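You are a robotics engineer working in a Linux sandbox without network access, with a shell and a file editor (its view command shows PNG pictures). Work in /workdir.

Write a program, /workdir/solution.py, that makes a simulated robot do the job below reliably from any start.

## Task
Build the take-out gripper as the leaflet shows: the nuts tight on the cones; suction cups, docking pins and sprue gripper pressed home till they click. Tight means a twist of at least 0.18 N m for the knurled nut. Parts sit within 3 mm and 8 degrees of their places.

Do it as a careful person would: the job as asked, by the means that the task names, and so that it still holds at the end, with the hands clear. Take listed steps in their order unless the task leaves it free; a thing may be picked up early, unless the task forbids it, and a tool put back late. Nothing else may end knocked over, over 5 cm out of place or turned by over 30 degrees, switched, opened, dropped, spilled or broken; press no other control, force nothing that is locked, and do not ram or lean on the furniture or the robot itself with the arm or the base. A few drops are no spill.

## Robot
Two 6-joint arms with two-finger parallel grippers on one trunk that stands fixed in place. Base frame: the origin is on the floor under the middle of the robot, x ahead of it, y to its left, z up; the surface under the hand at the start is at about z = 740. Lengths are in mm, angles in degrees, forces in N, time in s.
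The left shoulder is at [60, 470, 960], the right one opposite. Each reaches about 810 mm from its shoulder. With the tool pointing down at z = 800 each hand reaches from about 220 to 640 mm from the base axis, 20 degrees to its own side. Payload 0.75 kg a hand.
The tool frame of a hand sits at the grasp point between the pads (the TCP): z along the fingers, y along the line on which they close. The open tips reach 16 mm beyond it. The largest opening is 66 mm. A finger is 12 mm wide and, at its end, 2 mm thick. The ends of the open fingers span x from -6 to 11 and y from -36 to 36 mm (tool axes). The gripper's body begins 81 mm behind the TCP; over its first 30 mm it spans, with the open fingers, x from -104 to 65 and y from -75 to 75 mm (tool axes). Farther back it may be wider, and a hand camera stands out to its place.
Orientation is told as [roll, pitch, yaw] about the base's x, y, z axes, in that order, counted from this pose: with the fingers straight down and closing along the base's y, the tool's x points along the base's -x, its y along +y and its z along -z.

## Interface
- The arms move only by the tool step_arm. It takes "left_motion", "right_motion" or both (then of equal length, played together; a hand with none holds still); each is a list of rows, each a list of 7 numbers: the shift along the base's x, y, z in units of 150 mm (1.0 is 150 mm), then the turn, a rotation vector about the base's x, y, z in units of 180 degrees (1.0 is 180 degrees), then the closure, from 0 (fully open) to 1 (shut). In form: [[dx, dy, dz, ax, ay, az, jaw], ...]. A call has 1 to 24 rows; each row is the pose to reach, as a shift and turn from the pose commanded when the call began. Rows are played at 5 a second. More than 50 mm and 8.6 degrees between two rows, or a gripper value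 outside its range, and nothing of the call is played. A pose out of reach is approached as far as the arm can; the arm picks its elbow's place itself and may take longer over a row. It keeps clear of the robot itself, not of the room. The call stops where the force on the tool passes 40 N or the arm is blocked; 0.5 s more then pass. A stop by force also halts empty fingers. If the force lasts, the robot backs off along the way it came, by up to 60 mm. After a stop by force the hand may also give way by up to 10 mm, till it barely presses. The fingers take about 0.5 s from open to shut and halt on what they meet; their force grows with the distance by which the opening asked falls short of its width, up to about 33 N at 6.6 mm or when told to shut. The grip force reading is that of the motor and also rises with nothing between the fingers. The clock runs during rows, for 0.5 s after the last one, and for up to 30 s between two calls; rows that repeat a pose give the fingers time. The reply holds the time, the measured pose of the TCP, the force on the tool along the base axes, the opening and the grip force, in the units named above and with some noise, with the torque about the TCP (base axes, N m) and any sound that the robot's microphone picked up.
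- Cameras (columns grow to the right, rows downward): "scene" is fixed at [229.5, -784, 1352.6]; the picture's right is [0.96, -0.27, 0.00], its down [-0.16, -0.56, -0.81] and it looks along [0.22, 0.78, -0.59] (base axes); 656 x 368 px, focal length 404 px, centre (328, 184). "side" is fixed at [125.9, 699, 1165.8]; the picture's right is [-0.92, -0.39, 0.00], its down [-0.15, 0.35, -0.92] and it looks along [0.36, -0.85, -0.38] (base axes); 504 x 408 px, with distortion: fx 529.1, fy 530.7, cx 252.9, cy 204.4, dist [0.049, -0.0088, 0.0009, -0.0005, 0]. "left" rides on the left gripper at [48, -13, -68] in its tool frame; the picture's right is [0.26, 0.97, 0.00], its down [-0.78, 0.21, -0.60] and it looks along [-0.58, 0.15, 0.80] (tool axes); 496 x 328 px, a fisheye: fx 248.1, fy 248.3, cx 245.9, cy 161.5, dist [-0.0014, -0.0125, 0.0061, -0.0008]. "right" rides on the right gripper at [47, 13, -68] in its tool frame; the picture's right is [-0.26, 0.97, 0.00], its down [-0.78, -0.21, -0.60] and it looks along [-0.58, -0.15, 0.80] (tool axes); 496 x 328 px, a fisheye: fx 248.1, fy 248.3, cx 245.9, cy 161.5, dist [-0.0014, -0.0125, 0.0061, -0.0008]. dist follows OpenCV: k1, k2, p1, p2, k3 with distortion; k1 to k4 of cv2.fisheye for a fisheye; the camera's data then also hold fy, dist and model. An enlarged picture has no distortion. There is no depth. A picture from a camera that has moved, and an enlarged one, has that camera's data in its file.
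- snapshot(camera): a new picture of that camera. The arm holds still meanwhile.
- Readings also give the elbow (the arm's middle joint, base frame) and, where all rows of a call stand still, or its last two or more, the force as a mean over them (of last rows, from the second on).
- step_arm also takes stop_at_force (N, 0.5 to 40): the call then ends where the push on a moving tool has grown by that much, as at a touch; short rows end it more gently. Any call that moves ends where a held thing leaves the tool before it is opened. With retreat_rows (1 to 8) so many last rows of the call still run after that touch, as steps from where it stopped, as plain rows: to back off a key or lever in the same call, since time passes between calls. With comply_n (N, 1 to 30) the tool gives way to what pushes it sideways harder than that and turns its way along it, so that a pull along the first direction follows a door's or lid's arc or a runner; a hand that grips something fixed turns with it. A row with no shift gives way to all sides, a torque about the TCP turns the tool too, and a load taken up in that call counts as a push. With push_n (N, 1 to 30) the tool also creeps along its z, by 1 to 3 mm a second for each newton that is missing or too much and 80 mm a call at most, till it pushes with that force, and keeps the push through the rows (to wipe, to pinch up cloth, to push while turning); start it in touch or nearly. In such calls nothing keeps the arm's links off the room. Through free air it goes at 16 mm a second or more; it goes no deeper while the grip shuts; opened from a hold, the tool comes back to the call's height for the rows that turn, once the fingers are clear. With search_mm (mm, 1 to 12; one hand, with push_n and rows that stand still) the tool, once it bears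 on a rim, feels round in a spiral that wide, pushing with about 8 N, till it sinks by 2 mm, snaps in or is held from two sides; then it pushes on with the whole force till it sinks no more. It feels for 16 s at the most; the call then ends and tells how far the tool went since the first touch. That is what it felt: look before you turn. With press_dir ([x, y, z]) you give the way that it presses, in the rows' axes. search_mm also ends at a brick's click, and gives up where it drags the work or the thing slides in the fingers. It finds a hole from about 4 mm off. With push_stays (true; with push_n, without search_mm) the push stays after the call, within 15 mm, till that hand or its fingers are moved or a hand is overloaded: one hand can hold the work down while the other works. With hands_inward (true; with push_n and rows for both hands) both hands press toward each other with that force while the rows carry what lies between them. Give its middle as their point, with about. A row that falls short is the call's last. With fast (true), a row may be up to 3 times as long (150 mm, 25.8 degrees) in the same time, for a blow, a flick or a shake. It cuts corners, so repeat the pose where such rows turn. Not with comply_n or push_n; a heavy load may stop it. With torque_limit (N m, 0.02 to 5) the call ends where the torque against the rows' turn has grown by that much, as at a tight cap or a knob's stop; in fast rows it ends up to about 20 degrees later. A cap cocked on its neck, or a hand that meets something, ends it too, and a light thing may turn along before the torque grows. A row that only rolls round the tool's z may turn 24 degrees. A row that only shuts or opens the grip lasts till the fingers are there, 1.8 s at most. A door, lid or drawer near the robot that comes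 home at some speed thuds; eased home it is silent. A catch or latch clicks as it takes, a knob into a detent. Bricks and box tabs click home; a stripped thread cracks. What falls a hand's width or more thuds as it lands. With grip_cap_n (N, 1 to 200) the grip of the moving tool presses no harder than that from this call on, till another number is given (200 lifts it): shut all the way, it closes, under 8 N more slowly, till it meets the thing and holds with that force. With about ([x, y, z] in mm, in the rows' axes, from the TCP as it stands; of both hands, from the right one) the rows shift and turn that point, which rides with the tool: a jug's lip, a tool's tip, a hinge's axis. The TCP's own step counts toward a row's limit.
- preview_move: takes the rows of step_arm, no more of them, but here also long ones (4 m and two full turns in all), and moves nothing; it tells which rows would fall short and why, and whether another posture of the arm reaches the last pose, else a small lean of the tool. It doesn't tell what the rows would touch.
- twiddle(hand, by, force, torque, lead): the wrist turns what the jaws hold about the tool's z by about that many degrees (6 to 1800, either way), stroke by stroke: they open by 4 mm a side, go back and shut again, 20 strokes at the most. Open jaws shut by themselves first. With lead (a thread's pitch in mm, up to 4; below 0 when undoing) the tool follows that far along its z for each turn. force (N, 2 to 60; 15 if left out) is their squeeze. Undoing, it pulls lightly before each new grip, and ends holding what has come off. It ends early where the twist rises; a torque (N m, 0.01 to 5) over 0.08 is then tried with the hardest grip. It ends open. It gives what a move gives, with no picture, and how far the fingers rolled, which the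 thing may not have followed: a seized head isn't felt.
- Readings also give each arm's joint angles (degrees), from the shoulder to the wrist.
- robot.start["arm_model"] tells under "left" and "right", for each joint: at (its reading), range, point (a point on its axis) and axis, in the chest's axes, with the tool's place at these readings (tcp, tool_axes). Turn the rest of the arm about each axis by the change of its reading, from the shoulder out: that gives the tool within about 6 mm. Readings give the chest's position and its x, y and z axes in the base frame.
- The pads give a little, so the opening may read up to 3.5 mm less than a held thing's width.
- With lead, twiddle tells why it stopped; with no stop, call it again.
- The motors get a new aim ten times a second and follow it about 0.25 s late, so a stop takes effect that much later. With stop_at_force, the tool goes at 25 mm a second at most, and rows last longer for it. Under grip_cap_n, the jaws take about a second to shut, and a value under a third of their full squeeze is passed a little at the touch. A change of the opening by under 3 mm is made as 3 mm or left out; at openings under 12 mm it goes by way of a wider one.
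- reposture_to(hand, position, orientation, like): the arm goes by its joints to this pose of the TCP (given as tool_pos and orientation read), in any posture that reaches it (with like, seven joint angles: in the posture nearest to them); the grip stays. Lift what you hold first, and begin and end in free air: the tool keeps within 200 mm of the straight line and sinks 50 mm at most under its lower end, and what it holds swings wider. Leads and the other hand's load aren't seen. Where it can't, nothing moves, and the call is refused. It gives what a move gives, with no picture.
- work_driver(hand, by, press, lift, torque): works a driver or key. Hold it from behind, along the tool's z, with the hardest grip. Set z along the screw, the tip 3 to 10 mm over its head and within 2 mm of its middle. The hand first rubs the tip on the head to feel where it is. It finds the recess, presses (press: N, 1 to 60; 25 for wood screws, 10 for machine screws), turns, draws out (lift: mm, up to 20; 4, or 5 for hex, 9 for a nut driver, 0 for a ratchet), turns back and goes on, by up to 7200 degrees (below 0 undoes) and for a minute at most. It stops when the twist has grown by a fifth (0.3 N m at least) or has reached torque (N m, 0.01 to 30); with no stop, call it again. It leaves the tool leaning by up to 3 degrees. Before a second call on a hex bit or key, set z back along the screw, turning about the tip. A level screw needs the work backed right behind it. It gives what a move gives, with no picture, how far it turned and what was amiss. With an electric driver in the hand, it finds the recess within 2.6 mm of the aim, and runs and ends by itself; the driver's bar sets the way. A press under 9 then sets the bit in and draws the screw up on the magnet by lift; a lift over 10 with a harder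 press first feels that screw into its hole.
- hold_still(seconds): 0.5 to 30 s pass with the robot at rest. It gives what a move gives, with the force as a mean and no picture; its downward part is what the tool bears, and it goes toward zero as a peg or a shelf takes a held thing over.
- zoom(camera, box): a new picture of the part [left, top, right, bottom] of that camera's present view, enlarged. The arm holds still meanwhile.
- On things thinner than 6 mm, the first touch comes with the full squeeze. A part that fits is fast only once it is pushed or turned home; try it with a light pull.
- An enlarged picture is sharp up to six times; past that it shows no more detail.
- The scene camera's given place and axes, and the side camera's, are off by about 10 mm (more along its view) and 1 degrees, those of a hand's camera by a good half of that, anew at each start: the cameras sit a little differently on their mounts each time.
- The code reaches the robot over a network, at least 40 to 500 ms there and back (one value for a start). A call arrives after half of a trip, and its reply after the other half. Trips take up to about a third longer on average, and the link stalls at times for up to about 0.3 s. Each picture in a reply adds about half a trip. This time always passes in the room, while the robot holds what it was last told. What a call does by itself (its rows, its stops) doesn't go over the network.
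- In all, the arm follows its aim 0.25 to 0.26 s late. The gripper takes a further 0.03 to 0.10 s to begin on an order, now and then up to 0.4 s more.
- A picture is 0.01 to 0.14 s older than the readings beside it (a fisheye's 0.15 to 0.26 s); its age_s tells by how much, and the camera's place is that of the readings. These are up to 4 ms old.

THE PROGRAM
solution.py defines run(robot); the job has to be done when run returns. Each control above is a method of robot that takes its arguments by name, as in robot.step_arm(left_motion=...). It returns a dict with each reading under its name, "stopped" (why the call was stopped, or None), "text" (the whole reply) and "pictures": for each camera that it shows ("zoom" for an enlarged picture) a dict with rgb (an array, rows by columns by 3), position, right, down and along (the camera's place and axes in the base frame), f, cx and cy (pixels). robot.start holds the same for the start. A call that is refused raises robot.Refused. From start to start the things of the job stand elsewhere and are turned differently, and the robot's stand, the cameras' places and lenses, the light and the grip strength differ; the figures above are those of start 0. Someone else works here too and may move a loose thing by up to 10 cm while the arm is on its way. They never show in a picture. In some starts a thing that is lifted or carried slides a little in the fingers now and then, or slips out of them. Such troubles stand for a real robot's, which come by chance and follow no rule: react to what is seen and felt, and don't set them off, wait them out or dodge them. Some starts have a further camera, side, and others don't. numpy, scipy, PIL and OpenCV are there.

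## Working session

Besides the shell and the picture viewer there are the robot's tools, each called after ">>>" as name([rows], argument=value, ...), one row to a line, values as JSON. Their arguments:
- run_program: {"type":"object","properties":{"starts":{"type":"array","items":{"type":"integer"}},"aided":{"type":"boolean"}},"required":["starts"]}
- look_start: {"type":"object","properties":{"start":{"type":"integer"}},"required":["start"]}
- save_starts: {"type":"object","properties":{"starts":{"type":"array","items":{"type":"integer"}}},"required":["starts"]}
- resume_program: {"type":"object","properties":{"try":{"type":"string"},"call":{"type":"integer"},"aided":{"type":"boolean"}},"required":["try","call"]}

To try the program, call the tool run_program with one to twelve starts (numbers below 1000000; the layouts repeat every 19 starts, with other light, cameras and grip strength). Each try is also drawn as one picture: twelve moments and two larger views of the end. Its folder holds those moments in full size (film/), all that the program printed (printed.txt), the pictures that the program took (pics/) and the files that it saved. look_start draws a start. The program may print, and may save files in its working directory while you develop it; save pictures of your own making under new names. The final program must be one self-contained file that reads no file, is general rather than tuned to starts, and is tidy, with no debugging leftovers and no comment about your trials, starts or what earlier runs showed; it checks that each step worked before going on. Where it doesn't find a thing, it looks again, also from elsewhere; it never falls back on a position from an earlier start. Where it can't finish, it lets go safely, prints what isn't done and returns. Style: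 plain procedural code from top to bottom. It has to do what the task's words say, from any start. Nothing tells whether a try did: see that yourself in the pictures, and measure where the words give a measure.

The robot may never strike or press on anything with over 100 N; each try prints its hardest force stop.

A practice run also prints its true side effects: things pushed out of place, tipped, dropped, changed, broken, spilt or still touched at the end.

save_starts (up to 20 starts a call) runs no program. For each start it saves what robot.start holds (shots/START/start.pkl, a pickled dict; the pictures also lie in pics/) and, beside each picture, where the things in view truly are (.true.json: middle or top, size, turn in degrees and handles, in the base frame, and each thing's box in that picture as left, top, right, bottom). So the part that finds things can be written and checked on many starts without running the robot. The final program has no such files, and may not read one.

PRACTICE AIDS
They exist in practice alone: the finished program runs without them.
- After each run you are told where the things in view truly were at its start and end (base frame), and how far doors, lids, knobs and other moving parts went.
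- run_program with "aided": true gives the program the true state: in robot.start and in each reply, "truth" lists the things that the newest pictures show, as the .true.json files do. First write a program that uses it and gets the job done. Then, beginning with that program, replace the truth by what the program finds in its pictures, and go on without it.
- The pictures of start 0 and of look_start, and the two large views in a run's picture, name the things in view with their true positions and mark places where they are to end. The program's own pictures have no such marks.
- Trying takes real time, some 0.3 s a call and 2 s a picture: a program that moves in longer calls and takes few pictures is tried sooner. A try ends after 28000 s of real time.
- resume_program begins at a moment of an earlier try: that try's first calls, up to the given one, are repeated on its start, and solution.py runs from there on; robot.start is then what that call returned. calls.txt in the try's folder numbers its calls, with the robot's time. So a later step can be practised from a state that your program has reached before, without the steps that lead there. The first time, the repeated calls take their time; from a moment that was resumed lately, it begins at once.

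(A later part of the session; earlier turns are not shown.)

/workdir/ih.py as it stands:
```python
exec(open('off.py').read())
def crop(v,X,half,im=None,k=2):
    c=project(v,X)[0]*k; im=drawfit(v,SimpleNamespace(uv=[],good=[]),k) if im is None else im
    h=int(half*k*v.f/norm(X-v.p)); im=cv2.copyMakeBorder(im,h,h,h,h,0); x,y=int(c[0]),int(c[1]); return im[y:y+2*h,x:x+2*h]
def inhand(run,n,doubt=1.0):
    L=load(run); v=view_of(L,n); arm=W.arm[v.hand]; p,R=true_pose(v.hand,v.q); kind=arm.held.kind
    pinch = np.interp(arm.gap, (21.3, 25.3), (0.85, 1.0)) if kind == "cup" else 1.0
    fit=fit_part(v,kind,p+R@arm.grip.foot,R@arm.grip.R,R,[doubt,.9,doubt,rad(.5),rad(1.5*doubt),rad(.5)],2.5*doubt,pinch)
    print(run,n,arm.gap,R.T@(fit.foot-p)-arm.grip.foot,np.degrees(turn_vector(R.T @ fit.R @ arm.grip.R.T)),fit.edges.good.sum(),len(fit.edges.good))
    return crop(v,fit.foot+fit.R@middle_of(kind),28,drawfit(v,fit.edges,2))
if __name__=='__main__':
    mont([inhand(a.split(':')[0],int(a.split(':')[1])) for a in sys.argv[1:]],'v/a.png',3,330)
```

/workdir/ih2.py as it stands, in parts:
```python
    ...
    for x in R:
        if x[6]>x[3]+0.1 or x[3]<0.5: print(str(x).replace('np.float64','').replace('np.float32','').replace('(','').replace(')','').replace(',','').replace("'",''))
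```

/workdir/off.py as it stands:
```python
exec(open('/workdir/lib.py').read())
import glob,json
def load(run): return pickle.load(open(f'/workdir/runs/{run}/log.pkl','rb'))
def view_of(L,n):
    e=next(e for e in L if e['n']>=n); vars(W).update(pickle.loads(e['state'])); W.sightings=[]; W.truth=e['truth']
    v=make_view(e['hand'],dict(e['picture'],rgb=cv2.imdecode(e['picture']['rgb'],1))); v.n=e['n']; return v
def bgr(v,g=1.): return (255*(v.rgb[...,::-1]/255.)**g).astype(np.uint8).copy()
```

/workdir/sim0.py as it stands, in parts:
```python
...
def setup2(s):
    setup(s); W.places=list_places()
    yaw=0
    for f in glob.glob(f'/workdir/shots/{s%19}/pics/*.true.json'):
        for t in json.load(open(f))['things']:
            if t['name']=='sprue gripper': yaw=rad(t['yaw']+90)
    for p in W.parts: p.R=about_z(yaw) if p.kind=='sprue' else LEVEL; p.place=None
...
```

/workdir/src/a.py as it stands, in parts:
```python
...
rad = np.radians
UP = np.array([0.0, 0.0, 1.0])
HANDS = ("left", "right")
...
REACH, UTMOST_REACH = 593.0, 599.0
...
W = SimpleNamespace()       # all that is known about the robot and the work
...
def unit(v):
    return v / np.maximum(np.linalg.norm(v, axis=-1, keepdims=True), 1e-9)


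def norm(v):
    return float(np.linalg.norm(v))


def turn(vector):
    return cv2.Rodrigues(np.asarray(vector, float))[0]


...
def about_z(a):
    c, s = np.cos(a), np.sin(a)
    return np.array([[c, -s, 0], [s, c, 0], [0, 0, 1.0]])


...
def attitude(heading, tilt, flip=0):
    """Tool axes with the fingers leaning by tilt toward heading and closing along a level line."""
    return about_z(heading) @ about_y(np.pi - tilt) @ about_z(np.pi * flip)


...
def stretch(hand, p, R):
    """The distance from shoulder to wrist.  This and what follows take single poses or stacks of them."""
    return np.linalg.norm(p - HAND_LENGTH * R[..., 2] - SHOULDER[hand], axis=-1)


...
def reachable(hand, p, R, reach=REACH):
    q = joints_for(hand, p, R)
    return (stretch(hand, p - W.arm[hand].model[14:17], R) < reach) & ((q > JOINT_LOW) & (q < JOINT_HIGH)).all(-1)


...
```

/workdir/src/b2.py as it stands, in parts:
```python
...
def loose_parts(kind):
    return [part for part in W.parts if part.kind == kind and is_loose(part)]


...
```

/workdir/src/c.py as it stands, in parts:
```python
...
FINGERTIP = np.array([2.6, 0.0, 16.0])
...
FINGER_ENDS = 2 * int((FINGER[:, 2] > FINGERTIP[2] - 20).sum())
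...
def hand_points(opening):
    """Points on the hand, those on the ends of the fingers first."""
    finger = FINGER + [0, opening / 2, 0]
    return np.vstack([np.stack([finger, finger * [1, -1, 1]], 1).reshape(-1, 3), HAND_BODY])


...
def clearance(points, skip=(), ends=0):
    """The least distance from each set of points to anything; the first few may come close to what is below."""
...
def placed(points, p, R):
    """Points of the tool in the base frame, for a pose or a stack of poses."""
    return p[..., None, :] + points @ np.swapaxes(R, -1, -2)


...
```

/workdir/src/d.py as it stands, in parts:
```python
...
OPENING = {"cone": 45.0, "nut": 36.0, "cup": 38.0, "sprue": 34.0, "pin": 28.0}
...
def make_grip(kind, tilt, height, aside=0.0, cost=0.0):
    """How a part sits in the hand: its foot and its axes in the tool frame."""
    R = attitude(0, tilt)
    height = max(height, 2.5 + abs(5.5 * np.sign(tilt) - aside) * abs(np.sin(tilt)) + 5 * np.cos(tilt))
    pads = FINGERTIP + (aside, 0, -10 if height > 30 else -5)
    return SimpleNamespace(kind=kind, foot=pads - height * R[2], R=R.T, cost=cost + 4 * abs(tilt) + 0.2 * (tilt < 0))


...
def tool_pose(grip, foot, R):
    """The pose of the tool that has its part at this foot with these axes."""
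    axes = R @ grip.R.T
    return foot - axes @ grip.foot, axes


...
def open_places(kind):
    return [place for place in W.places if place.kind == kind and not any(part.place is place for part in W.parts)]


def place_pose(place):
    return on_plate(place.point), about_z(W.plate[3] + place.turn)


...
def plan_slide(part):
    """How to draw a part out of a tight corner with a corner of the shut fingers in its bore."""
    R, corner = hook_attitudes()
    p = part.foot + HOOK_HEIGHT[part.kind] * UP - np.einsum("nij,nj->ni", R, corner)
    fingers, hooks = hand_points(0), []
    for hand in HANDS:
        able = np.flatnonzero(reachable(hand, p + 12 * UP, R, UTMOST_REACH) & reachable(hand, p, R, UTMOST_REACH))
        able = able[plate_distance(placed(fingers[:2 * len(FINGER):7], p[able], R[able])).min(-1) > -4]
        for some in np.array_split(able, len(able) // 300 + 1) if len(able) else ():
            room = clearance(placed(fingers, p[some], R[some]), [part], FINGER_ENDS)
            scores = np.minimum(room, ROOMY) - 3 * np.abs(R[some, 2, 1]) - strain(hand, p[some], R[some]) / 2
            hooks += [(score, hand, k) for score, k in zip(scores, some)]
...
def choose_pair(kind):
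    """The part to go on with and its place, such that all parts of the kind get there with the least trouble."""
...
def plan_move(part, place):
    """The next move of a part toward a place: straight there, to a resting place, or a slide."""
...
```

```bash
cd /workdir; cat sim1.py; cat lay.py; for s in 2 5 7 16; do echo start $s; grep "plan cup\|TROUBLE\|slid err" runs/013_start$s/log.txt | awk '$1>680' | sed 's/  */ /g' | cut -c1-170 | uniq -f3 | head -9; done
```

```text
exec(open('/workdir/sim0.py').read().split("if __name__")[0])
for s in ([int(a) for a in sys.argv[1:]] or range(19)):
    setup2(s); out=[]; t0=time.time()
    for p in W.parts: p.setbacks=0
    for kind in ('cone','nut','sprue','cup','pin'):
        while open_places(kind):
            t1=time.time(); a,b=choose_pair(kind)
            try: m=plan_move(a,b)
            except Trouble: 
                out.append(f'FAIL {kind} {a.foot[:2]}'); a.place=b; a.foot,a.R=place_pose(a.place); continue
            dt='%.0fs'%(time.time()-t1); R=m.R
            if m.shift is not None:
                out.append(f'[slide {kind} {m.hand[0]} room {m.room:.1f} by {m.shift[:2].round()} lean {np.degrees(np.arccos(-R[2,2])):.0f} edge {np.degrees(np.arcsin(R[2,0])):.0f} roll {np.degrees(np.arcsin(R[2,1])):.0f} {dt}]'); a.foot=a.foot+m.shift; continue
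            r=clearance(placed(hand_points(OPENING[kind]),m.p,m.R),[a],FINGER_ENDS)
            if not m.place.final: out.append(f'[relay {kind} {m.hand[0]} {dt}]')
            else: a.place=m.place
            if r<5: out.append(f'({kind} room {r:.1f} score {m.score:.0f} tilt {np.degrees(np.arcsin(R[2,0])):.0f})')
            a.foot,a.R=place_pose(m.place)
        if kind=='nut':
            out.append('strokes '+','.join('%s%d:%d'%(h[0],round(np.degrees(np.arcsin(g.R[0,2]))),round(np.degrees(sw))) for h,g,f,sw in (plan_strokes(on_plate(st+22*UP)) for st in STUDS)))
    print(s,*out,'%.0fs'%(time.time()-t0),flush=True)
import json,glob,numpy as np
def layout(s):
    T={}
    for f in glob.glob(f'/workdir/shots/{s%19}/pics/*.true.json'):
        for t in json.load(open(f))['things']:
            T[(t['name'],tuple(t['centre']))]=t
    pin=max([k[1] for k in T if k[0]=='docking pin'],key=lambda c:c[1])
    pl=np.array(pin[:2])+[135,80]
    N={'docking pin':'pin','knurled nut':'nut','sprue gripper':'sprue','stand-off cone':'cone','suction cup':'cup'}
    return pl,[(N[k[0]],np.array(k[1][:2])) for k in sorted(T) if k[0] in N]
start 2
 686 951 plan cup [312.3 220.1 740. ] [42. 43.5 46. ] left score -0.3 shift None z [ 0. 0. -1.] [42. 43.5 46. ]
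 716 989 plan cup [410.9 -71.6 740. ] [-42. 43.5 46. ] left score -2.0 shift None z [ 0.2 -0.3 -0.9] [-42. 43.5 46. ]
 745 1026 plan cup [ 524.1 -190.3 740. ] [-42. -43.5 46. ] right score -2.2 shift None z [ 0.3 0.2 -0.9] [-42. -43.5 46. ]
 792 1083 plan cup [503.2 45.2 740. ] [ 42. -43.5 46. ] left score 10.1 shift [21.2 21.2 0. ] z [-0.2 -0.6 -0.8] False
 803 1111 slid err [-2.5 2.9 -7.1] F [-9.2 3. 1.2] Tz 0.04 gap 0.0
 806 1114 plan cup [521.4 68.5 740. ] [ 42. -43.5 46. ] left score -2.8 shift None z [ 0.2 0. -1. ] [ 42. -43.5 46. ]
 808 1118 TROUBLE a cup was not where it had been seen
 821 1144 plan cup [362.7 -75.1 740. ] [ 42. -43.5 46. ] left score -1.4 shift None z [ 0.2 -0.3 -0.9] [ 42. -43.5 46. ]
 833 1163 TROUBLE the fingers did not shut on the cup
start 5
 860 1664 plan cup [ 493.8 -168.4 740. ] [-42. -43.5 46. ] right score -0.2 shift None z [ 0. 0. -1.] [-42. -43.5 46. ]
 892 1714 plan cup [ 515.9 -327.2 740. ] [ 42. -43.5 46. ] right score -1.2 shift None z [ 0.2 0.1 -1. ] [ 42. -43.5 46. ]
 920 1758 plan cup [ 465.7 -335.3 740. ] [-42. 43.5 46. ] right score -1.7 shift None z [ 0.2 0.1 -1. ] [-42. 43.5 46. ]
 930 1774 TROUBLE the cup can't be brought to its place as it is held
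 938 1792 plan cup [265.9 3.5 740. ] [-42. 43.5 46. ] left score -0.7 shift None z [ 0. -0. -1.] [-42. 43.5 46. ]
 968 1842 plan cup [565.5 -43.8 740. ] [42. 43.5 46. ] right score 10.4 shift [ 15. -26. 0.] z [ 0. 0.8 -0.6] False
 982 1903 slid err [-2.2 -2.6 -9.8] F [-9. -3.6 2.2] Tz 0.01 gap 0.0
 985 1907 plan cup [586.4 -61.8 740. ] [42. 43.5 46. ] right score -4.7 shift None z [ 0.1 0.5 -0.8] [42. 43.5 46. ]
 999 1935 TROUBLE the right fingers met something on their way down
start 7
 924 1475 TROUBLE the left fingers met something on their way down
1159 1930 plan cup [ 624.6 -131.3 740. ] [-42. -43.5 46. ] right score -3.0 shift None z [ 0.5 0.2 -0.8] [-42. -43.5 46. ]
1211 2000 plan cup [ 471.2 -183.4 740. ] [ 42. -43.5 46. ] right score -10.1 shift None z [-0.4 0.6 -0.7] [ 42. -43.5 46. ]
1238 2042 plan cup [527.9 -85.8 740. ] [42. 43.5 46. ] right score -3.5 shift None z [ 0.3 0.2 -0.9] [-190. -20. -50.]
1258 2075 plan cup [368.4 67.2 740. ] [-42. 43.5 46. ] left score -0.7 shift None z [ 0. -0. -1.] [-42. 43.5 46. ]
1284 2115 plan cup [ 568.2 -260.5 740. ] [42. 43.5 46. ] right score -3.7 shift None z [ 0.3 0.1 -0.9] [-190. 0. -50.]
1303 2147 plan cup [368.8 87.7 740. ] [42. 43.5 46. ] left score -2.1 shift None z [ 0.3 -0.1 -0.9] [42. 43.5 46. ]
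1306 2156 TROUBLE a cup was not where it had been seen
1309 2163 plan cup [367.4 62. 740. ] [42. 43.5 46. ] left score -2.0 shift None z [ 0.3 -0.2 -0.9] [42. 43.5 46. ]
start 16
 820 1484 plan cup [ 519.1 -180.7 740. ] [-42. -43.5 46. ] right score -1.4 shift None z [ 0.3 0.2 -0.9] [-42. -43.5 46. ]
 851 1523 plan cup [ 326. -224.2 740. ] [ 42. -43.5 46. ] right score -2.8 shift None z [-0.5 0.3 -0.8] [ 42. -43.5 46. ]
 882 1565 plan cup [ 397.4 -264.4 740. ] [-42. 43.5 46. ] right score -3.2 shift None z [-0.5 0.4 -0.8] [-42. 43.5 46. ]
 909 1603 TROUBLE no way was found to bring a cup to its place
```

```bash
cd /workdir; cat sim0.py | head -40; cat > sim2.py <<'EOF'
exec(open('/workdir/sim0.py').read().split("if __name__")[0])
def job(s):
    setup2(s); out=[]; t0=time.time()
    for p in W.parts: p.setbacks=0
    for kind in ('cone','nut','sprue'):
        for a,b in zip(loose_parts(kind),open_places(kind)): a.place=b; a.foot,a.R=place_pose(b)
    kind='cup'
    while open_places(kind):
        a,b=choose_pair(kind); rel=(a.foot-W.plate[:3])[:2].round()
        try: m=plan_move(a,b)
        except Trouble:
            out.append(f'FAIL {rel}'); a.place=b; a.foot,a.R=place_pose(a.place); continue
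        R=m.R
        if m.shift is not None:
            out.append(f'[slide {rel} {m.hand[0]} room {m.room:.1f} by {m.shift[:2].round()}]'); a.foot=a.foot+m.shift; continue
        r=clearance(placed(hand_points(OPENING[kind]),m.p,m.R),[a],FINGER_ENDS)
        if m.place.final: a.place=m.place
        out.append(('' if m.place.final else 'relay')+f'({m.hand[0]} r{min(r,20):.0f} t{np.degrees(np.arcsin(R[2,0])):.0f}'+(f' {rel})' if r<6 else ')'))
        a.foot,a.R=place_pose(m.place)
    return ' '.join([str(s),str(W.plate[:2])]+out+['%.0fs'%(time.time()-t0)])
if __name__=='__main__':
    from multiprocessing import Pool
    with Pool(2) as P:
        for l in P.map(job,[int(a) for a in sys.argv[1:]] or range(19),1): print(l)
EOF
OMP_NUM_THREADS=1 python3 sim2.py
```

```text
exec(open('/workdir/hard.py').read().split("def about_x")[0])
import itertools
def setup2(s):
    setup(s); W.places=list_places()
    yaw=0
    for f in glob.glob(f'/workdir/shots/{s%19}/pics/*.true.json'):
        for t in json.load(open(f))['things']:
            if t['name']=='sprue gripper': yaw=rad(t['yaw']+90)
    for p in W.parts: p.R=about_z(yaw) if p.kind=='sprue' else LEVEL; p.place=None
if __name__=='__main__':
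  for s in range(19):
    setup2(s); out=[]; t0=time.time()
    for kind in ('cone','nut','sprue','cup','pin'):
        while open_places(kind):
            parts,places,memo=loose_parts(kind),open_places(kind),{}
            M=[[plan_transfer(a,b,TIGHT,memo) for b in places] for a in parts]
            perm=max(itertools.permutations(range(len(parts))),key=lambda pm:sum(M[i][j].score if M[i][j] else -25 for i,j in enumerate(pm)))
            C=[M[i][j] for i,j in enumerate(perm) if M[i][j]]
            if C: m=max(C,key=lambda m:m.score); a,b=m.part,m.place; out.append('%s%d/%.0f'%(m.hand[0],round(np.degrees(np.arcsin(m.grip.R[2,0]))),-m.score))
            else:
                a,b=parts[0],places[perm[0]]
                pk=[h[0] for h in HANDS if any(rate_taking(h,g,a,TIGHT).max()>NEVER for g in GRIPS[kind])]; pt=[h[0] for h in HANDS if any(rate_putting(h,g,b,TIGHT).max()>NEVER for g in GRIPS[kind])]
                out.append(f"[{kind} take {''.join(pk) or '-'} put {''.join(pt) or '-'}]")
            a.place=b; a.foot,a.R=place_pose(b)
        out.append('|')
    print(s,*out,'%.0fs'%(time.time()-t0),flush=True)
0 [455. -60.] (r r20 t-0) (r r19 t-10) (r r11 t-0) (r r13 t-20) 2s
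1 [405. 140.] (l r20 t-10) (r r12 t-20) (l r10 t-27) (l r8 t-10) 5s
2 [405. 140.] (l r11 t-0) (l r20 t-20) (r r20 t-20) [slide [ 95. -93.] l room 14.5 by [15. 26.]] (l r9 t10) 10s
3 [505. -60.] (r r14 t-0) (r r20 t-10) (r r12 t-33) (r r5 t-20 [113. -81.]) 3s
4 [455. -60.] (r r20 t-0) (r r20 t-0) (r r20 t-0) (r r14 t-20) 1s
5 [455. -10.] (r r20 t-0) (r r20 t-10) (r r14 t-20) [slide [110. -28.] r room 12.8 by [ 15. -26.]] (r r12 t-39) 16s
6 [ 355. -110.] (r r20 t-0) (r r20 t-0) (l r9 t-20) (r r5 t-0 [ -82. -118.]) 4s
7 [555.  90.] (r r20 t-33) relay(r r20 t-10) (l r20 t-0) relay(r r18 t-20) (l r20 t-20) relay(r r20 t-20) (l r15 t-33) 14s
8 [ 455. -110.] (r r14 t-0) (r r15 t-0) (r r20 t-0) (r r10 t-10) 1s
9 [505. -60.] (r r14 t-0) (r r20 t-10) (r r20 t-10) (r r9 t-33) 2s
10 [355. -10.] (r r20 t-0) (r r12 t-0) (r r18 t-0) (r r12 t-20) 1s
11 [505. -10.] (r r20 t-10) (r r13 t-27) (r r12 t-20) (r r20 t-39) 2s
12 [405. -60.] (r r20 t-0) (r r12 t-0) (r r20 t-0) (r r9 t-10) 1s
13 [ 455. -110.] (r r20 t-0) (r r20 t-0) (r r15 t-0) (r r9 t-10) 0s
14 [455.  40.] (r r20 t-10) (r r20 t-20) (r r20 t-27) (r r20 t-39) 2s
15 [555. -10.] (r r20 t-33) (r r8 t10) (r r15 t45) (r r4 t-33 [  70. -133.]) 7s
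16 [505.  40.] (r r20 t-20) (r r19 t-33) (r r20 t-39) [slide [ 99. -33.] r room -1.3 by [ 26. -97.]] (r r14 t45) 15s
17 [405. -10.] (r r20 t-0) (r r11 t-10) (r r15 t-20) (r r10 t10) 2s
18 [505.  40.] (r r20 t-20) (r r14 t-33) (r r20 t-39) (r r15 t45) 6s
```

```bash
cd /workdir; cat > sim3.py <<'EOF'
exec(open('/workdir/sim0.py').read().split("if __name__")[0])
SP=np.array([about_z(a) for a in rad(np.arange(0,360,5))])
def best(part,opening,heights,rolls=(0,)):
    out=[]
    for hand in HANDS:
      for h in heights:
        for tilt in rad(np.arange(-60,61,4)):
          for roll in rolls:
            g=make_grip(part.kind,tilt,h)
            p,axes=tool_pose(g,part.foot,SP)
            if roll:
                c=part.foot+h*UP; T=np.array([turn(rad(roll)*unit(np.cross(a[:,1],UP))) for a in axes]); p=c+np.einsum('nij,nj->ni',T,p-c); axes=T@axes
            able=reachable(hand,p+25*UP,axes,UTMOST_REACH)&reachable(hand,p,axes,UTMOST_REACH)
            if able.any():
                r=clearance(placed(hand_points(opening),p[able],axes[able]),[part],FINGER_ENDS); out.append((round(r.max(),1),hand[0],h,round(np.degrees(tilt)),roll))
    return max(out)
for s,rel in ((2,(95,-93)),(5,(110,-28)),(16,(99,-33)),(15,(70,-133)),(6,(-82,-118)),(3,(113,-81))):
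    setup2(s); part=min(W.parts,key=lambda p:norm((p.foot-W.plate[:3])[:2]-rel)); o=[s]
    for stage in (0,1):
        o+=[best(part,38,(15,22)),best(part,34,(22,)),best(part,35,(22,),(-10,10)),'||']
        for kind in ('cone','nut','sprue'):
            for a,b in zip(loose_parts(kind),open_places(kind)): a.place=b; a.foot,a.R=place_pose(b)
    print(str(o).replace('np.float64','').replace("'",""))
EOF
python3 sim3.py
```

```text
[2, ((6.5), l, 22, -4, 0), ((6.7), l, 22, -4, 0), ((12.1), l, 22, 4, 10), ||, ((6.5), l, 22, -4, 0), ((6.7), l, 22, -4, 0), ((12.1), l, 22, 4, 10), ||]
[5, ((2.7), r, 22, -20, 0), ((2.7), r, 22, -20, 0), ((10.9), r, 22, -16, -10), ||, ((2.7), r, 22, -20, 0), ((2.7), r, 22, -20, 0), ((10.9), r, 22, -16, -10), ||]
[16, ((-12.4), l, 22, 36, 0), ((-12.4), l, 22, 36, 0), ((-6.5), l, 22, 36, -10), ||, ((-12.4), l, 22, -36, 0), ((-12.4), l, 22, -36, 0), ((-8.9), l, 22, 36, -10), ||]
[15, ((-3.3), r, 22, -20, 0), ((-2.4), r, 22, 28, 0), ((-2.9), r, 22, 56, 10), ||, ((4.1), r, 22, 60, 0), ((4.3), r, 22, 60, 0), ((9.1), r, 22, -20, 10), ||]
[6, ((7.6), r, 22, 12, 0), ((7.8), r, 22, 12, 0), ((9.4), r, 22, 12, 10), ||, ((7.6), r, 22, 12, 0), ((7.8), r, 22, 12, 0), ((9.4), r, 22, 12, 10), ||]
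[3, ((15.6), r, 22, -16, 0), ((15.6), r, 22, -16, 0), ((18.6), r, 22, 12, 10), ||, ((10.6), r, 22, -16, 0), ((10.1), r, 22, -16, 0), ((16.5), r, 22, -12, -10), ||]
```

```bash
cd /workdir; cat > sim4.py <<'EOF'
exec(open('/workdir/sim0.py').read().split("if __name__")[0])
setup2(16); part=min(W.parts,key=lambda p:norm((p.foot-W.plate[:3])[:2]-(99,-33)))
for kind in ('cone','nut','sprue'):
    for a,b in zip(loose_parts(kind),open_places(kind)): a.place=b; a.foot,a.R=place_pose(b)
R=np.array([attitude(h,l)@about_z(s) for h in rad(np.arange(0,360,6)) for l in rad(np.arange(30,66,3)) for s in rad(np.arange(0,360,8))])
print(part.foot,W.plate)
for opening,h,back in ((33,23,3),(33,25,2),(0,22,0)):
  p=part.foot+h*UP-R@(FINGERTIP-back*UP); res={}
  for hand in HANDS:
    able=np.flatnonzero(reachable(hand,p,R,603))
    for some in np.array_split(able,len(able)//300+1):
        r=clearance(placed(hand_points(opening),p[some],R[some]),[part],FINGER_ENDS)
        for k,x in zip(some,r):
            roll=int(abs(np.degrees(np.arcsin(R[k,2,1])))//8*8)
            res[roll]=max(res.get(roll,(-99,)),(round(x,1),hand[0],round(np.degrees(np.arccos(-R[k,2,2]))),round(float(stretch(hand,p[k],R[k])))))
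  print(opening,h,str(sorted(res.items())).replace('np.float64',''))
EOF
python3 sim4.py; ls shots/16/pics
```

```text
[604.   7. 740.] [505.  40. 790.   0.]
33 23 [(0, ((-8.8), 'l', 39, 590)), (8, ((-8.3), 'r', 42, 592)), (16, ((-7.8), 'l', 39, 588)), (24, ((-5.7), 'r', 42, 590)), (32, ((-9.2), 'r', 45, 587)), (40, ((-10.2), 'r', 54, 575)), (48, ((-11.4), 'l', 54, 581)), (56, ((-16.0), 'r', 60, 567))]
33 25 [(0, ((-7.3), 'l', 36, 591)), (8, ((-7.7), 'r', 39, 591)), (16, ((-7.3), 'l', 36, 591)), (24, ((-5.9), 'r', 45, 586)), (32, ((-5.9), 'r', 48, 587)), (40, ((-8.3), 'r', 48, 587)), (48, ((-9.7), 'l', 54, 577)), (56, ((-16.1), 'r', 60, 566))]
0 22 [(0, ((-4.7), 'r', 42, 588)), (8, ((-4.1), 'l', 36, 590)), (16, ((-3.4), 'r', 45, 588)), (24, ((-3.1), 'r', 45, 588)), (32, ((-4.2), 'r', 45, 590)), (40, ((-5.4), 'r', 42, 590)), (48, ((-9.7), 'r', 51, 580)), (56, ((-13.5), 'r', 60, 576))]
000_left.json
000_left.png
000_left.true.json
000_right.json
000_right.png
000_right.true.json
000_scene.json
000_scene.png
000_scene.true.json
000_side.json
000_side.png
000_side.true.json
```

```bash
cd /workdir; python3 - <<'EOF'
exec(open('ih.py').read().split("if __name__")[0])
import glob
a=cv2.imread(sorted(glob.glob('runs/013_start16/film/*'))[-1]); print(a.shape, sorted(glob.glob('runs/013_start16/film/*'))[-3:])
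cv2.imwrite('v/a.png',a)
EOF
```

```text
(400, 640, 3) ['runs/013_start16/film/09_1139s.png', 'runs/013_start16/film/10_1409s.png', 'runs/013_start16/film/11_1647s.png']
```

View /workdir/v/a.png

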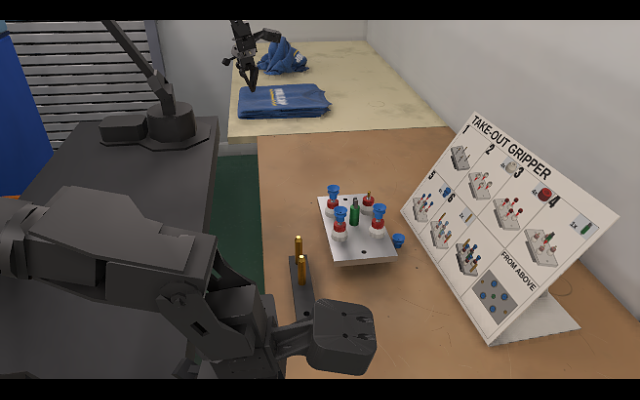

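```bash
cd /workdir && wc -l src/*.py && cat build.py && cat src/a.py
```

```text
  323 src/a.py
  271 src/b.py
  253 src/b2.py
  144 src/c.py
  233 src/d.py
   61 src/dev.py
  419 src/e.py
  107 src/f.py
   20 src/x1.py
   35 src/x2.py
   34 src/x3.py
   84 src/xlib.py
 1984 total
import sys,zlib,base64
parts=[a for a in sys.argv[1:] if not a.endswith('.pkl')]
s=''.join(open(f'/workdir/src/{p}.py').read() for p in parts)
for a in sys.argv[1:]:
    if a.endswith('.pkl'): s+='\nBLOB=%r\n'%base64.b64encode(zlib.compress(open(a,'rb').read()))
open('/workdir/solution.py','w').write(s)
"""Builds the take-out gripper: cones, knurled nuts, sprue gripper, suction cups, docking pins.

Lengths are in mm and angles in radians.  Poses are true poses in the base frame: the arms'
readings are corrected by a model that is fitted to pictures of the base plate as the work goes on.
"""
from types import SimpleNamespace

import cv2
import numpy as np
from scipy.optimize import linear_sum_assignment
from scipy.spatial.transform import Rotation

rad = np.radians
UP = np.array([0.0, 0.0, 1.0])
HANDS = ("left", "right")

# The arms.
SHOULDER = {"left": np.array([60.0, 470.0, 960.0]), "right": np.array([60.0, -470.0, 960.0])}
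UPPER_ARM, FOREARM, HAND_LENGTH, ELBOW_BEND = 305.94, 300.0, 199.7, np.arctan2(60, 300)
REACH, UTMOST_REACH = 593.0, 599.0
JOINT_LOW = rad([-170, -95, 15, -150, 12, -168])
JOINT_HIGH = rad([170, 70, 170, 150, 118, 168])
PLAY = rad([0.25, 0.70, 0.48, 0.25, 0.22, 0.35])      # how far friction lets each joint trail its command
DEAD_BAND = rad([0.025, 0.025, 0.03, 0.08, 0.06, 0.15])
STIFFNESS = np.array([90.0, 260.0, 230.0, 25.0, 80.0, 10.0])      # N m per radian
FULL_OPENING = 66.0

# Spread of the error model: joint offsets, sag, camera mount (shift, turn), shoulder shift.
ARM_SPREAD = np.r_[[rad(2.5)] * 6, [rad(0.1)] * 2, [6.0] * 3, [rad(0.7)] * 3, [3.0] * 3]

W = SimpleNamespace()       # all that is known about the robot and the work


class Trouble(Exception):
    """A step did not work."""


# ---------------------------------------------------------------- geometry

def unit(v):
    return v / np.maximum(np.linalg.norm(v, axis=-1, keepdims=True), 1e-9)


def norm(v):
    return float(np.linalg.norm(v))


def turn(vector):
    return cv2.Rodrigues(np.asarray(vector, float))[0]


def turn_vector(R):
    return Rotation.from_matrix(R).as_rotvec()


def about_z(a):
    c, s = np.cos(a), np.sin(a)
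    return np.array([[c, -s, 0], [s, c, 0], [0, 0, 1.0]])


def about_y(a):
    c, s = np.cos(a), np.sin(a)
    return np.array([[c, 0, s], [0, 1.0, 0], [-s, 0, c]])


def wrap(a, period=2 * np.pi):
    return (a + period / 2) % period - period / 2


def bearing(hand, p):
    """Compass direction of a point as seen from a shoulder."""
    return np.arctan2(p[1] - SHOULDER[hand][1], p[0] - SHOULDER[hand][0])


def attitude(heading, tilt, flip=0):
    """Tool axes with the fingers leaning by tilt toward heading and closing along a level line."""
    return about_z(heading) @ about_y(np.pi - tilt) @ about_z(np.pi * flip)


# ---------------------------------------------------------------- kinematics

def chain(hand, q):
    """Tool pose, and the axis and a point of every joint."""
    R1 = about_z(q[0])
    R3 = R1 @ about_y(q[1] + q[2])
    R4 = R3 @ about_z(q[3])
    R = R4 @ about_y(q[4]) @ about_z(q[5])
    shoulder = SHOULDER[hand]
    elbow = shoulder + UPPER_ARM * (R1 @ about_y(q[1] + ELBOW_BEND))[:, 2]
    wrist = elbow + FOREARM * R3[:, 2]
    axes = np.array([UP, R1[:, 1], R1[:, 1], R3[:, 2], R4[:, 1], R[:, 2]])
    return wrist + HAND_LENGTH * R[:, 2], R, axes, np.array([shoulder, shoulder, elbow, wrist, wrist, wrist])


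def forward(hand, q):
    return chain(hand, q)[:2]


def stretch(hand, p, R):
    """The distance from shoulder to wrist.  This and what follows take single poses or stacks of them."""
    return np.linalg.norm(p - HAND_LENGTH * R[..., 2] - SHOULDER[hand], axis=-1)


def inverse(hand, p, R):
    x, y, z = (p - HAND_LENGTH * R[..., 2] - SHOULDER[hand]).T
    d = np.minimum(stretch(hand, p, R), UPPER_ARM + FOREARM - 1e-3)
    heading, slope = np.arctan2(y, x), np.arctan2(np.hypot(x, y), z)
    spare = UPPER_ARM ** 2 - FOREARM ** 2
    upper = slope - np.arccos(np.clip((d * d + spare) / (2 * UPPER_ARM * d), -1, 1))
    lower = slope + np.arccos(np.clip((d * d - spare) / (2 * FOREARM * d), -1, 1))
    c, s, cl, sl = np.cos(heading), np.sin(heading), np.cos(lower), np.sin(lower)
    M = np.einsum("ij...,...jk->ik...", [[c * cl, s * cl, -sl], [-s, c, 0 * c], [c * sl, s * sl, cl]], R)
    return np.array([heading, upper - ELBOW_BEND, lower - upper + ELBOW_BEND, np.arctan2(M[1, 2], M[0, 2]),
                     np.arccos(np.clip(M[2, 2], -1, 1)), np.arctan2(M[2, 1], -M[2, 0])]).T


def weight_torques(q):
    """Rough torque of the arm's own weight on shoulder and elbow, N m."""
    q = q.T
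    upper, lower = q[1] + ELBOW_BEND, q[1] + q[2]
    hand = np.sin(lower) * np.cos(q[4]) + np.cos(lower) * np.sin(q[4]) * np.cos(q[3])
    elbow = 4.3 * np.sin(lower) + 0.9 * hand
    return np.array([6.9 * np.sin(upper) + elbow, elbow]).T


def joint_errors(hand, q):
    model = W.arm[hand].model
    error = model[:6] + 0 * q
    error[..., 1:3] += model[6:8] * weight_torques(q)
    return error


def joints_for(hand, p, R):
    """The readings at which the tool truly has this pose."""
    q = inverse(hand, p - W.arm[hand].model[14:17], R)
    return q - joint_errors(hand, q)


def reachable(hand, p, R, reach=REACH):
    q = joints_for(hand, p, R)
    return (stretch(hand, p - W.arm[hand].model[14:17], R) < reach) & ((q > JOINT_LOW) & (q < JOINT_HIGH)).all(-1)


def true_pose(hand, q=None):
    q = W.arm[hand].q if q is None else q
    p, R = forward(hand, q + joint_errors(hand, q))
    return p + W.arm[hand].model[14:17], R


def true_camera(hand, q):
    arm = W.arm[hand]
    p, R = true_pose(hand, q)
    return p + R @ (arm.mount_p + arm.model[8:11]), R @ turn(arm.model[11:14]) @ arm.mount_R


# ---------------------------------------------------------------- moving

def read_pose(reply, hand):
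    R = Rotation.from_euler("xyz", reply[hand + "_orientation"], degrees=True).as_matrix()
    return np.array(reply[hand + "_tool_pos"], float), R @ np.diag([-1.0, 1.0, -1.0])


def note_reply(reply):
    W.reply = reply
    for hand in HANDS:
        arm = W.arm[hand]
        arm.q = inverse(hand, *read_pose(reply, hand))
        arm.gap = reply[hand + "_finger_gap"]
        if arm.held:
            p, R = true_pose(hand)
            arm.held.foot, arm.held.R = p + R @ arm.grip.foot, R @ arm.grip.R
    W.clicked = W.clicked or any(line.startswith("heard") and "snap" in line for line in reply.get("text", "").split("\n"))


def rows_along(hand, commands, fast):
    """Poses along a line of joint commands, close enough together to be rows."""
    poses = []
    for q0, q1 in zip(commands, commands[1:]):
        for n in range(1, 200):
            part = [forward(hand, q0 + (q1 - q0) * k / n) for k in range(n + 1)]
            if all(norm(a[0] - b[0]) < 46 and np.trace(a[1] @ b[1].T) > 1 + 2 * np.cos(rad(24 if fast else 8.3))
                   for a, b in zip(part, part[1:])):
                break
        poses += part[1:]
    return poses


def play_poses(hand, poses, origin, **options):
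    arm = W.arm[hand]
    rows = [[float(x) for x in (*((p - origin[0]) / 150), *(turn_vector(R @ origin[1].T) / np.pi), arm.jaw)]
            for p, R in poses]
    note_reply(W.robot.step_arm(**{hand + "_motion": rows}, **{name: value for name, value in options.items() if value}))
    return W.reply


def learn_friction(arm, before, way):
    """Each joint rests at its command less a bias and, against the way it came, its play; track both."""
    swept = np.abs(arm.q - before)
    arm.doubt[:, 0, 0] += (0.015 * swept[:3].sum() + rad(0.03)) ** 2
    arm.doubt[:, 1, 1] += rad(0.015) ** 2
    lag = arm.command - arm.q
    for j in range(6):
        h = np.array([1.0, way[j]])
        surprise = lag[j] - h @ arm.friction[j]
        if way[j] and (swept[j] > rad(0.1) or surprise * way[j] > rad(0.15)):
            noise = rad(0.2 if swept[j] > rad(4) else 0.09) ** 2
            gain = arm.doubt[j] @ h / (h @ arm.doubt[j] @ h + noise)
            arm.friction[j] += gain * surprise
            arm.doubt[j] -= np.outer(gain, h @ arm.doubt[j])
    arm.friction[:, 1] = np.clip(arm.friction[:, 1], 0.4 * PLAY, 2 * PLAY)


def resync(arm):
    """After a stop the commanded pose is the measured one."""
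    arm.command, arm.push = arm.q.copy(), 0.0
    arm.doubt[:, 0, 0] += rad(0.45) ** 2


def give_under_push(hand, q):
    """How far the joints give for each newton with which the tool pushes straight down."""
    p, _, axes, pivots = chain(hand, q)
    return -np.cross(axes, p - pivots)[:, 2] / 1000 / STIFFNESS


def drive(hand, path, rest=0, free=True, push=0.0, **options):
    """Take the joints' readings along a path, leading each joint by its friction and by a downward push."""
    arm = W.arm[hand]
    before, q, way, commands = arm.q, arm.q, np.zeros(6), [arm.command]
    plain = arm.command - arm.push * give_under_push(hand, arm.q)
    for target, force in zip(path, np.linspace(arm.push, push, len(path) + 1)[1:]):
        moving = np.abs(target - q) > DEAD_BAND
        way, q = np.where(moving, np.sign(target - q), way), np.where(moving, target, q)
        plain = np.where(moving, q + arm.friction[:, 0] + way * arm.friction[:, 1], plain)
        commands.append(plain + force * give_under_push(hand, q))
    poses = rows_along(hand, commands, options.get("fast"))
    poses += poses[-1:] * rest
    origin = forward(hand, arm.command)
    for first in range(0, len(poses), 24):
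        reply = play_poses(hand, poses[first:first + 24], origin, **options)
        if reply["stopped"] or "out of reach" in reply["text"]:
            resync(arm)
            raise Trouble(f"the {hand} hand was stopped: {reply['stopped'] or 'out of reach'}")
        origin = poses[first:first + 24][-1]
    arm.command, arm.push = commands[-1], push
    DRIVES.append((W.robot.n, hand, before, np.array(commands), path[-1], arm.q, way, free, push, arm.friction.copy(), rest, bool(arm.held)))  #D
    if free:
        learn_friction(arm, before, way)


def straight(hand, p, R, step=25.0):
    """Joint readings along the straight line from where the tool is to a pose."""
    p0, R0 = true_pose(hand)
    swing = turn_vector(R @ R0.T)
    n = int(max(norm(p - p0) / step, norm(swing) / rad(6))) + 1
    return [joints_for(hand, p0 + (p - p0) * k / n, turn(swing * k / n) @ R0) for k in range(1, n + 1)]


def glide(hand, p, R, step=25.0, **options):
    drive(hand, straight(hand, p, R, step), **options)


def settle(hand, p, R, tolerance=0.5, tries=4):
    """Correct the tool's pose till it is within the tolerance."""
    for _ in range(tries):
        here, axes = true_pose(hand)
        if norm(here - p) < tolerance and norm(turn_vector(axes @ R.T)) < rad(0.8):
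            break
        drive(hand, [joints_for(hand, p, R)], rest=1)


def aim(hand, p, R, point, tolerance=0.45, tries=5):
    """Bring a point of the tool over its place by small turns of the wrist, whose play matters least."""
    for _ in range(tries):
        q = W.arm[hand].q.copy()
        here, axes = true_pose(hand)
        miss = (p + R @ point - here - axes @ point)[:2]
        if norm(miss) < tolerance:
            return
        _, _, joints, pivots = chain(hand, q)
        J = np.cross(joints, here + axes @ point - pivots)[:, :2].T
        step = np.linalg.solve(J[:, 3:5].T @ J[:, 3:5] + 100 * np.eye(2), J[:, 3:5].T @ miss)
        q[3:5] += step
        if norm(turn_vector(true_pose(hand, q)[1] @ R.T)[:2]) > rad(1.2):
            q = joints_for(hand, p, R)
        drive(hand, [q], rest=1)


def order_opening(hand, opening):
    """The fingers go to this opening during the next move."""
    W.arm[hand].jaw = float(np.clip(1 - opening / FULL_OPENING, 0, 1))


def set_opening(hand, opening):
    order_opening(hand, opening)
    pose = forward(hand, W.arm[hand].command)
    if play_poses(hand, [pose] * 3, pose)["stopped"]:
        resync(W.arm[hand])


def take_over(hand):
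    """Make the pose that the arm is commanded to hold equal to the one that it reports."""
    arm = W.arm[hand]
    p, R = forward(hand, arm.q)
    angles = Rotation.from_matrix(R @ np.diag([-1.0, 1.0, -1.0])).as_euler("xyz", degrees=True)
    arm.command = arm.q.copy()
    note_reply(W.robot.reposture_to(hand=hand, position=p.tolist(), orientation=angles.tolist(),
                                    like=W.reply[hand + "_joint angles"]))


def begin(robot):
    W.robot, W.arm, W.sightings, W.parts, W.places, W.clicked = robot, {}, [], [], list_places(), False
    W.last_seen = {}
    W.plate, W.leaflet = np.array([455.0, 0.0, PLATE_Z, 0.0]), np.array([800.0, 0.0, 0.0])
    for hand in HANDS:
        p, R = read_pose(robot.start, hand)
        picture = robot.start["pictures"][hand]
        W.arm[hand] = SimpleNamespace(model=np.zeros(len(ARM_SPREAD)), command=inverse(hand, p, R), push=0.0,
                                      jaw=0.0, held=None, grip=None, friction=np.column_stack([0 * PLAY, PLAY]),
                                      doubt=np.array([np.diag([rad(0.5), 0.25 * play]) ** 2 for play in PLAY]),
                                      mount_p=R.T @ (picture["position"] - p), mount_R=R.T @ picture_axes(picture))
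    note_reply(robot.start)
    for hand in HANDS:
        take_over(hand)
```

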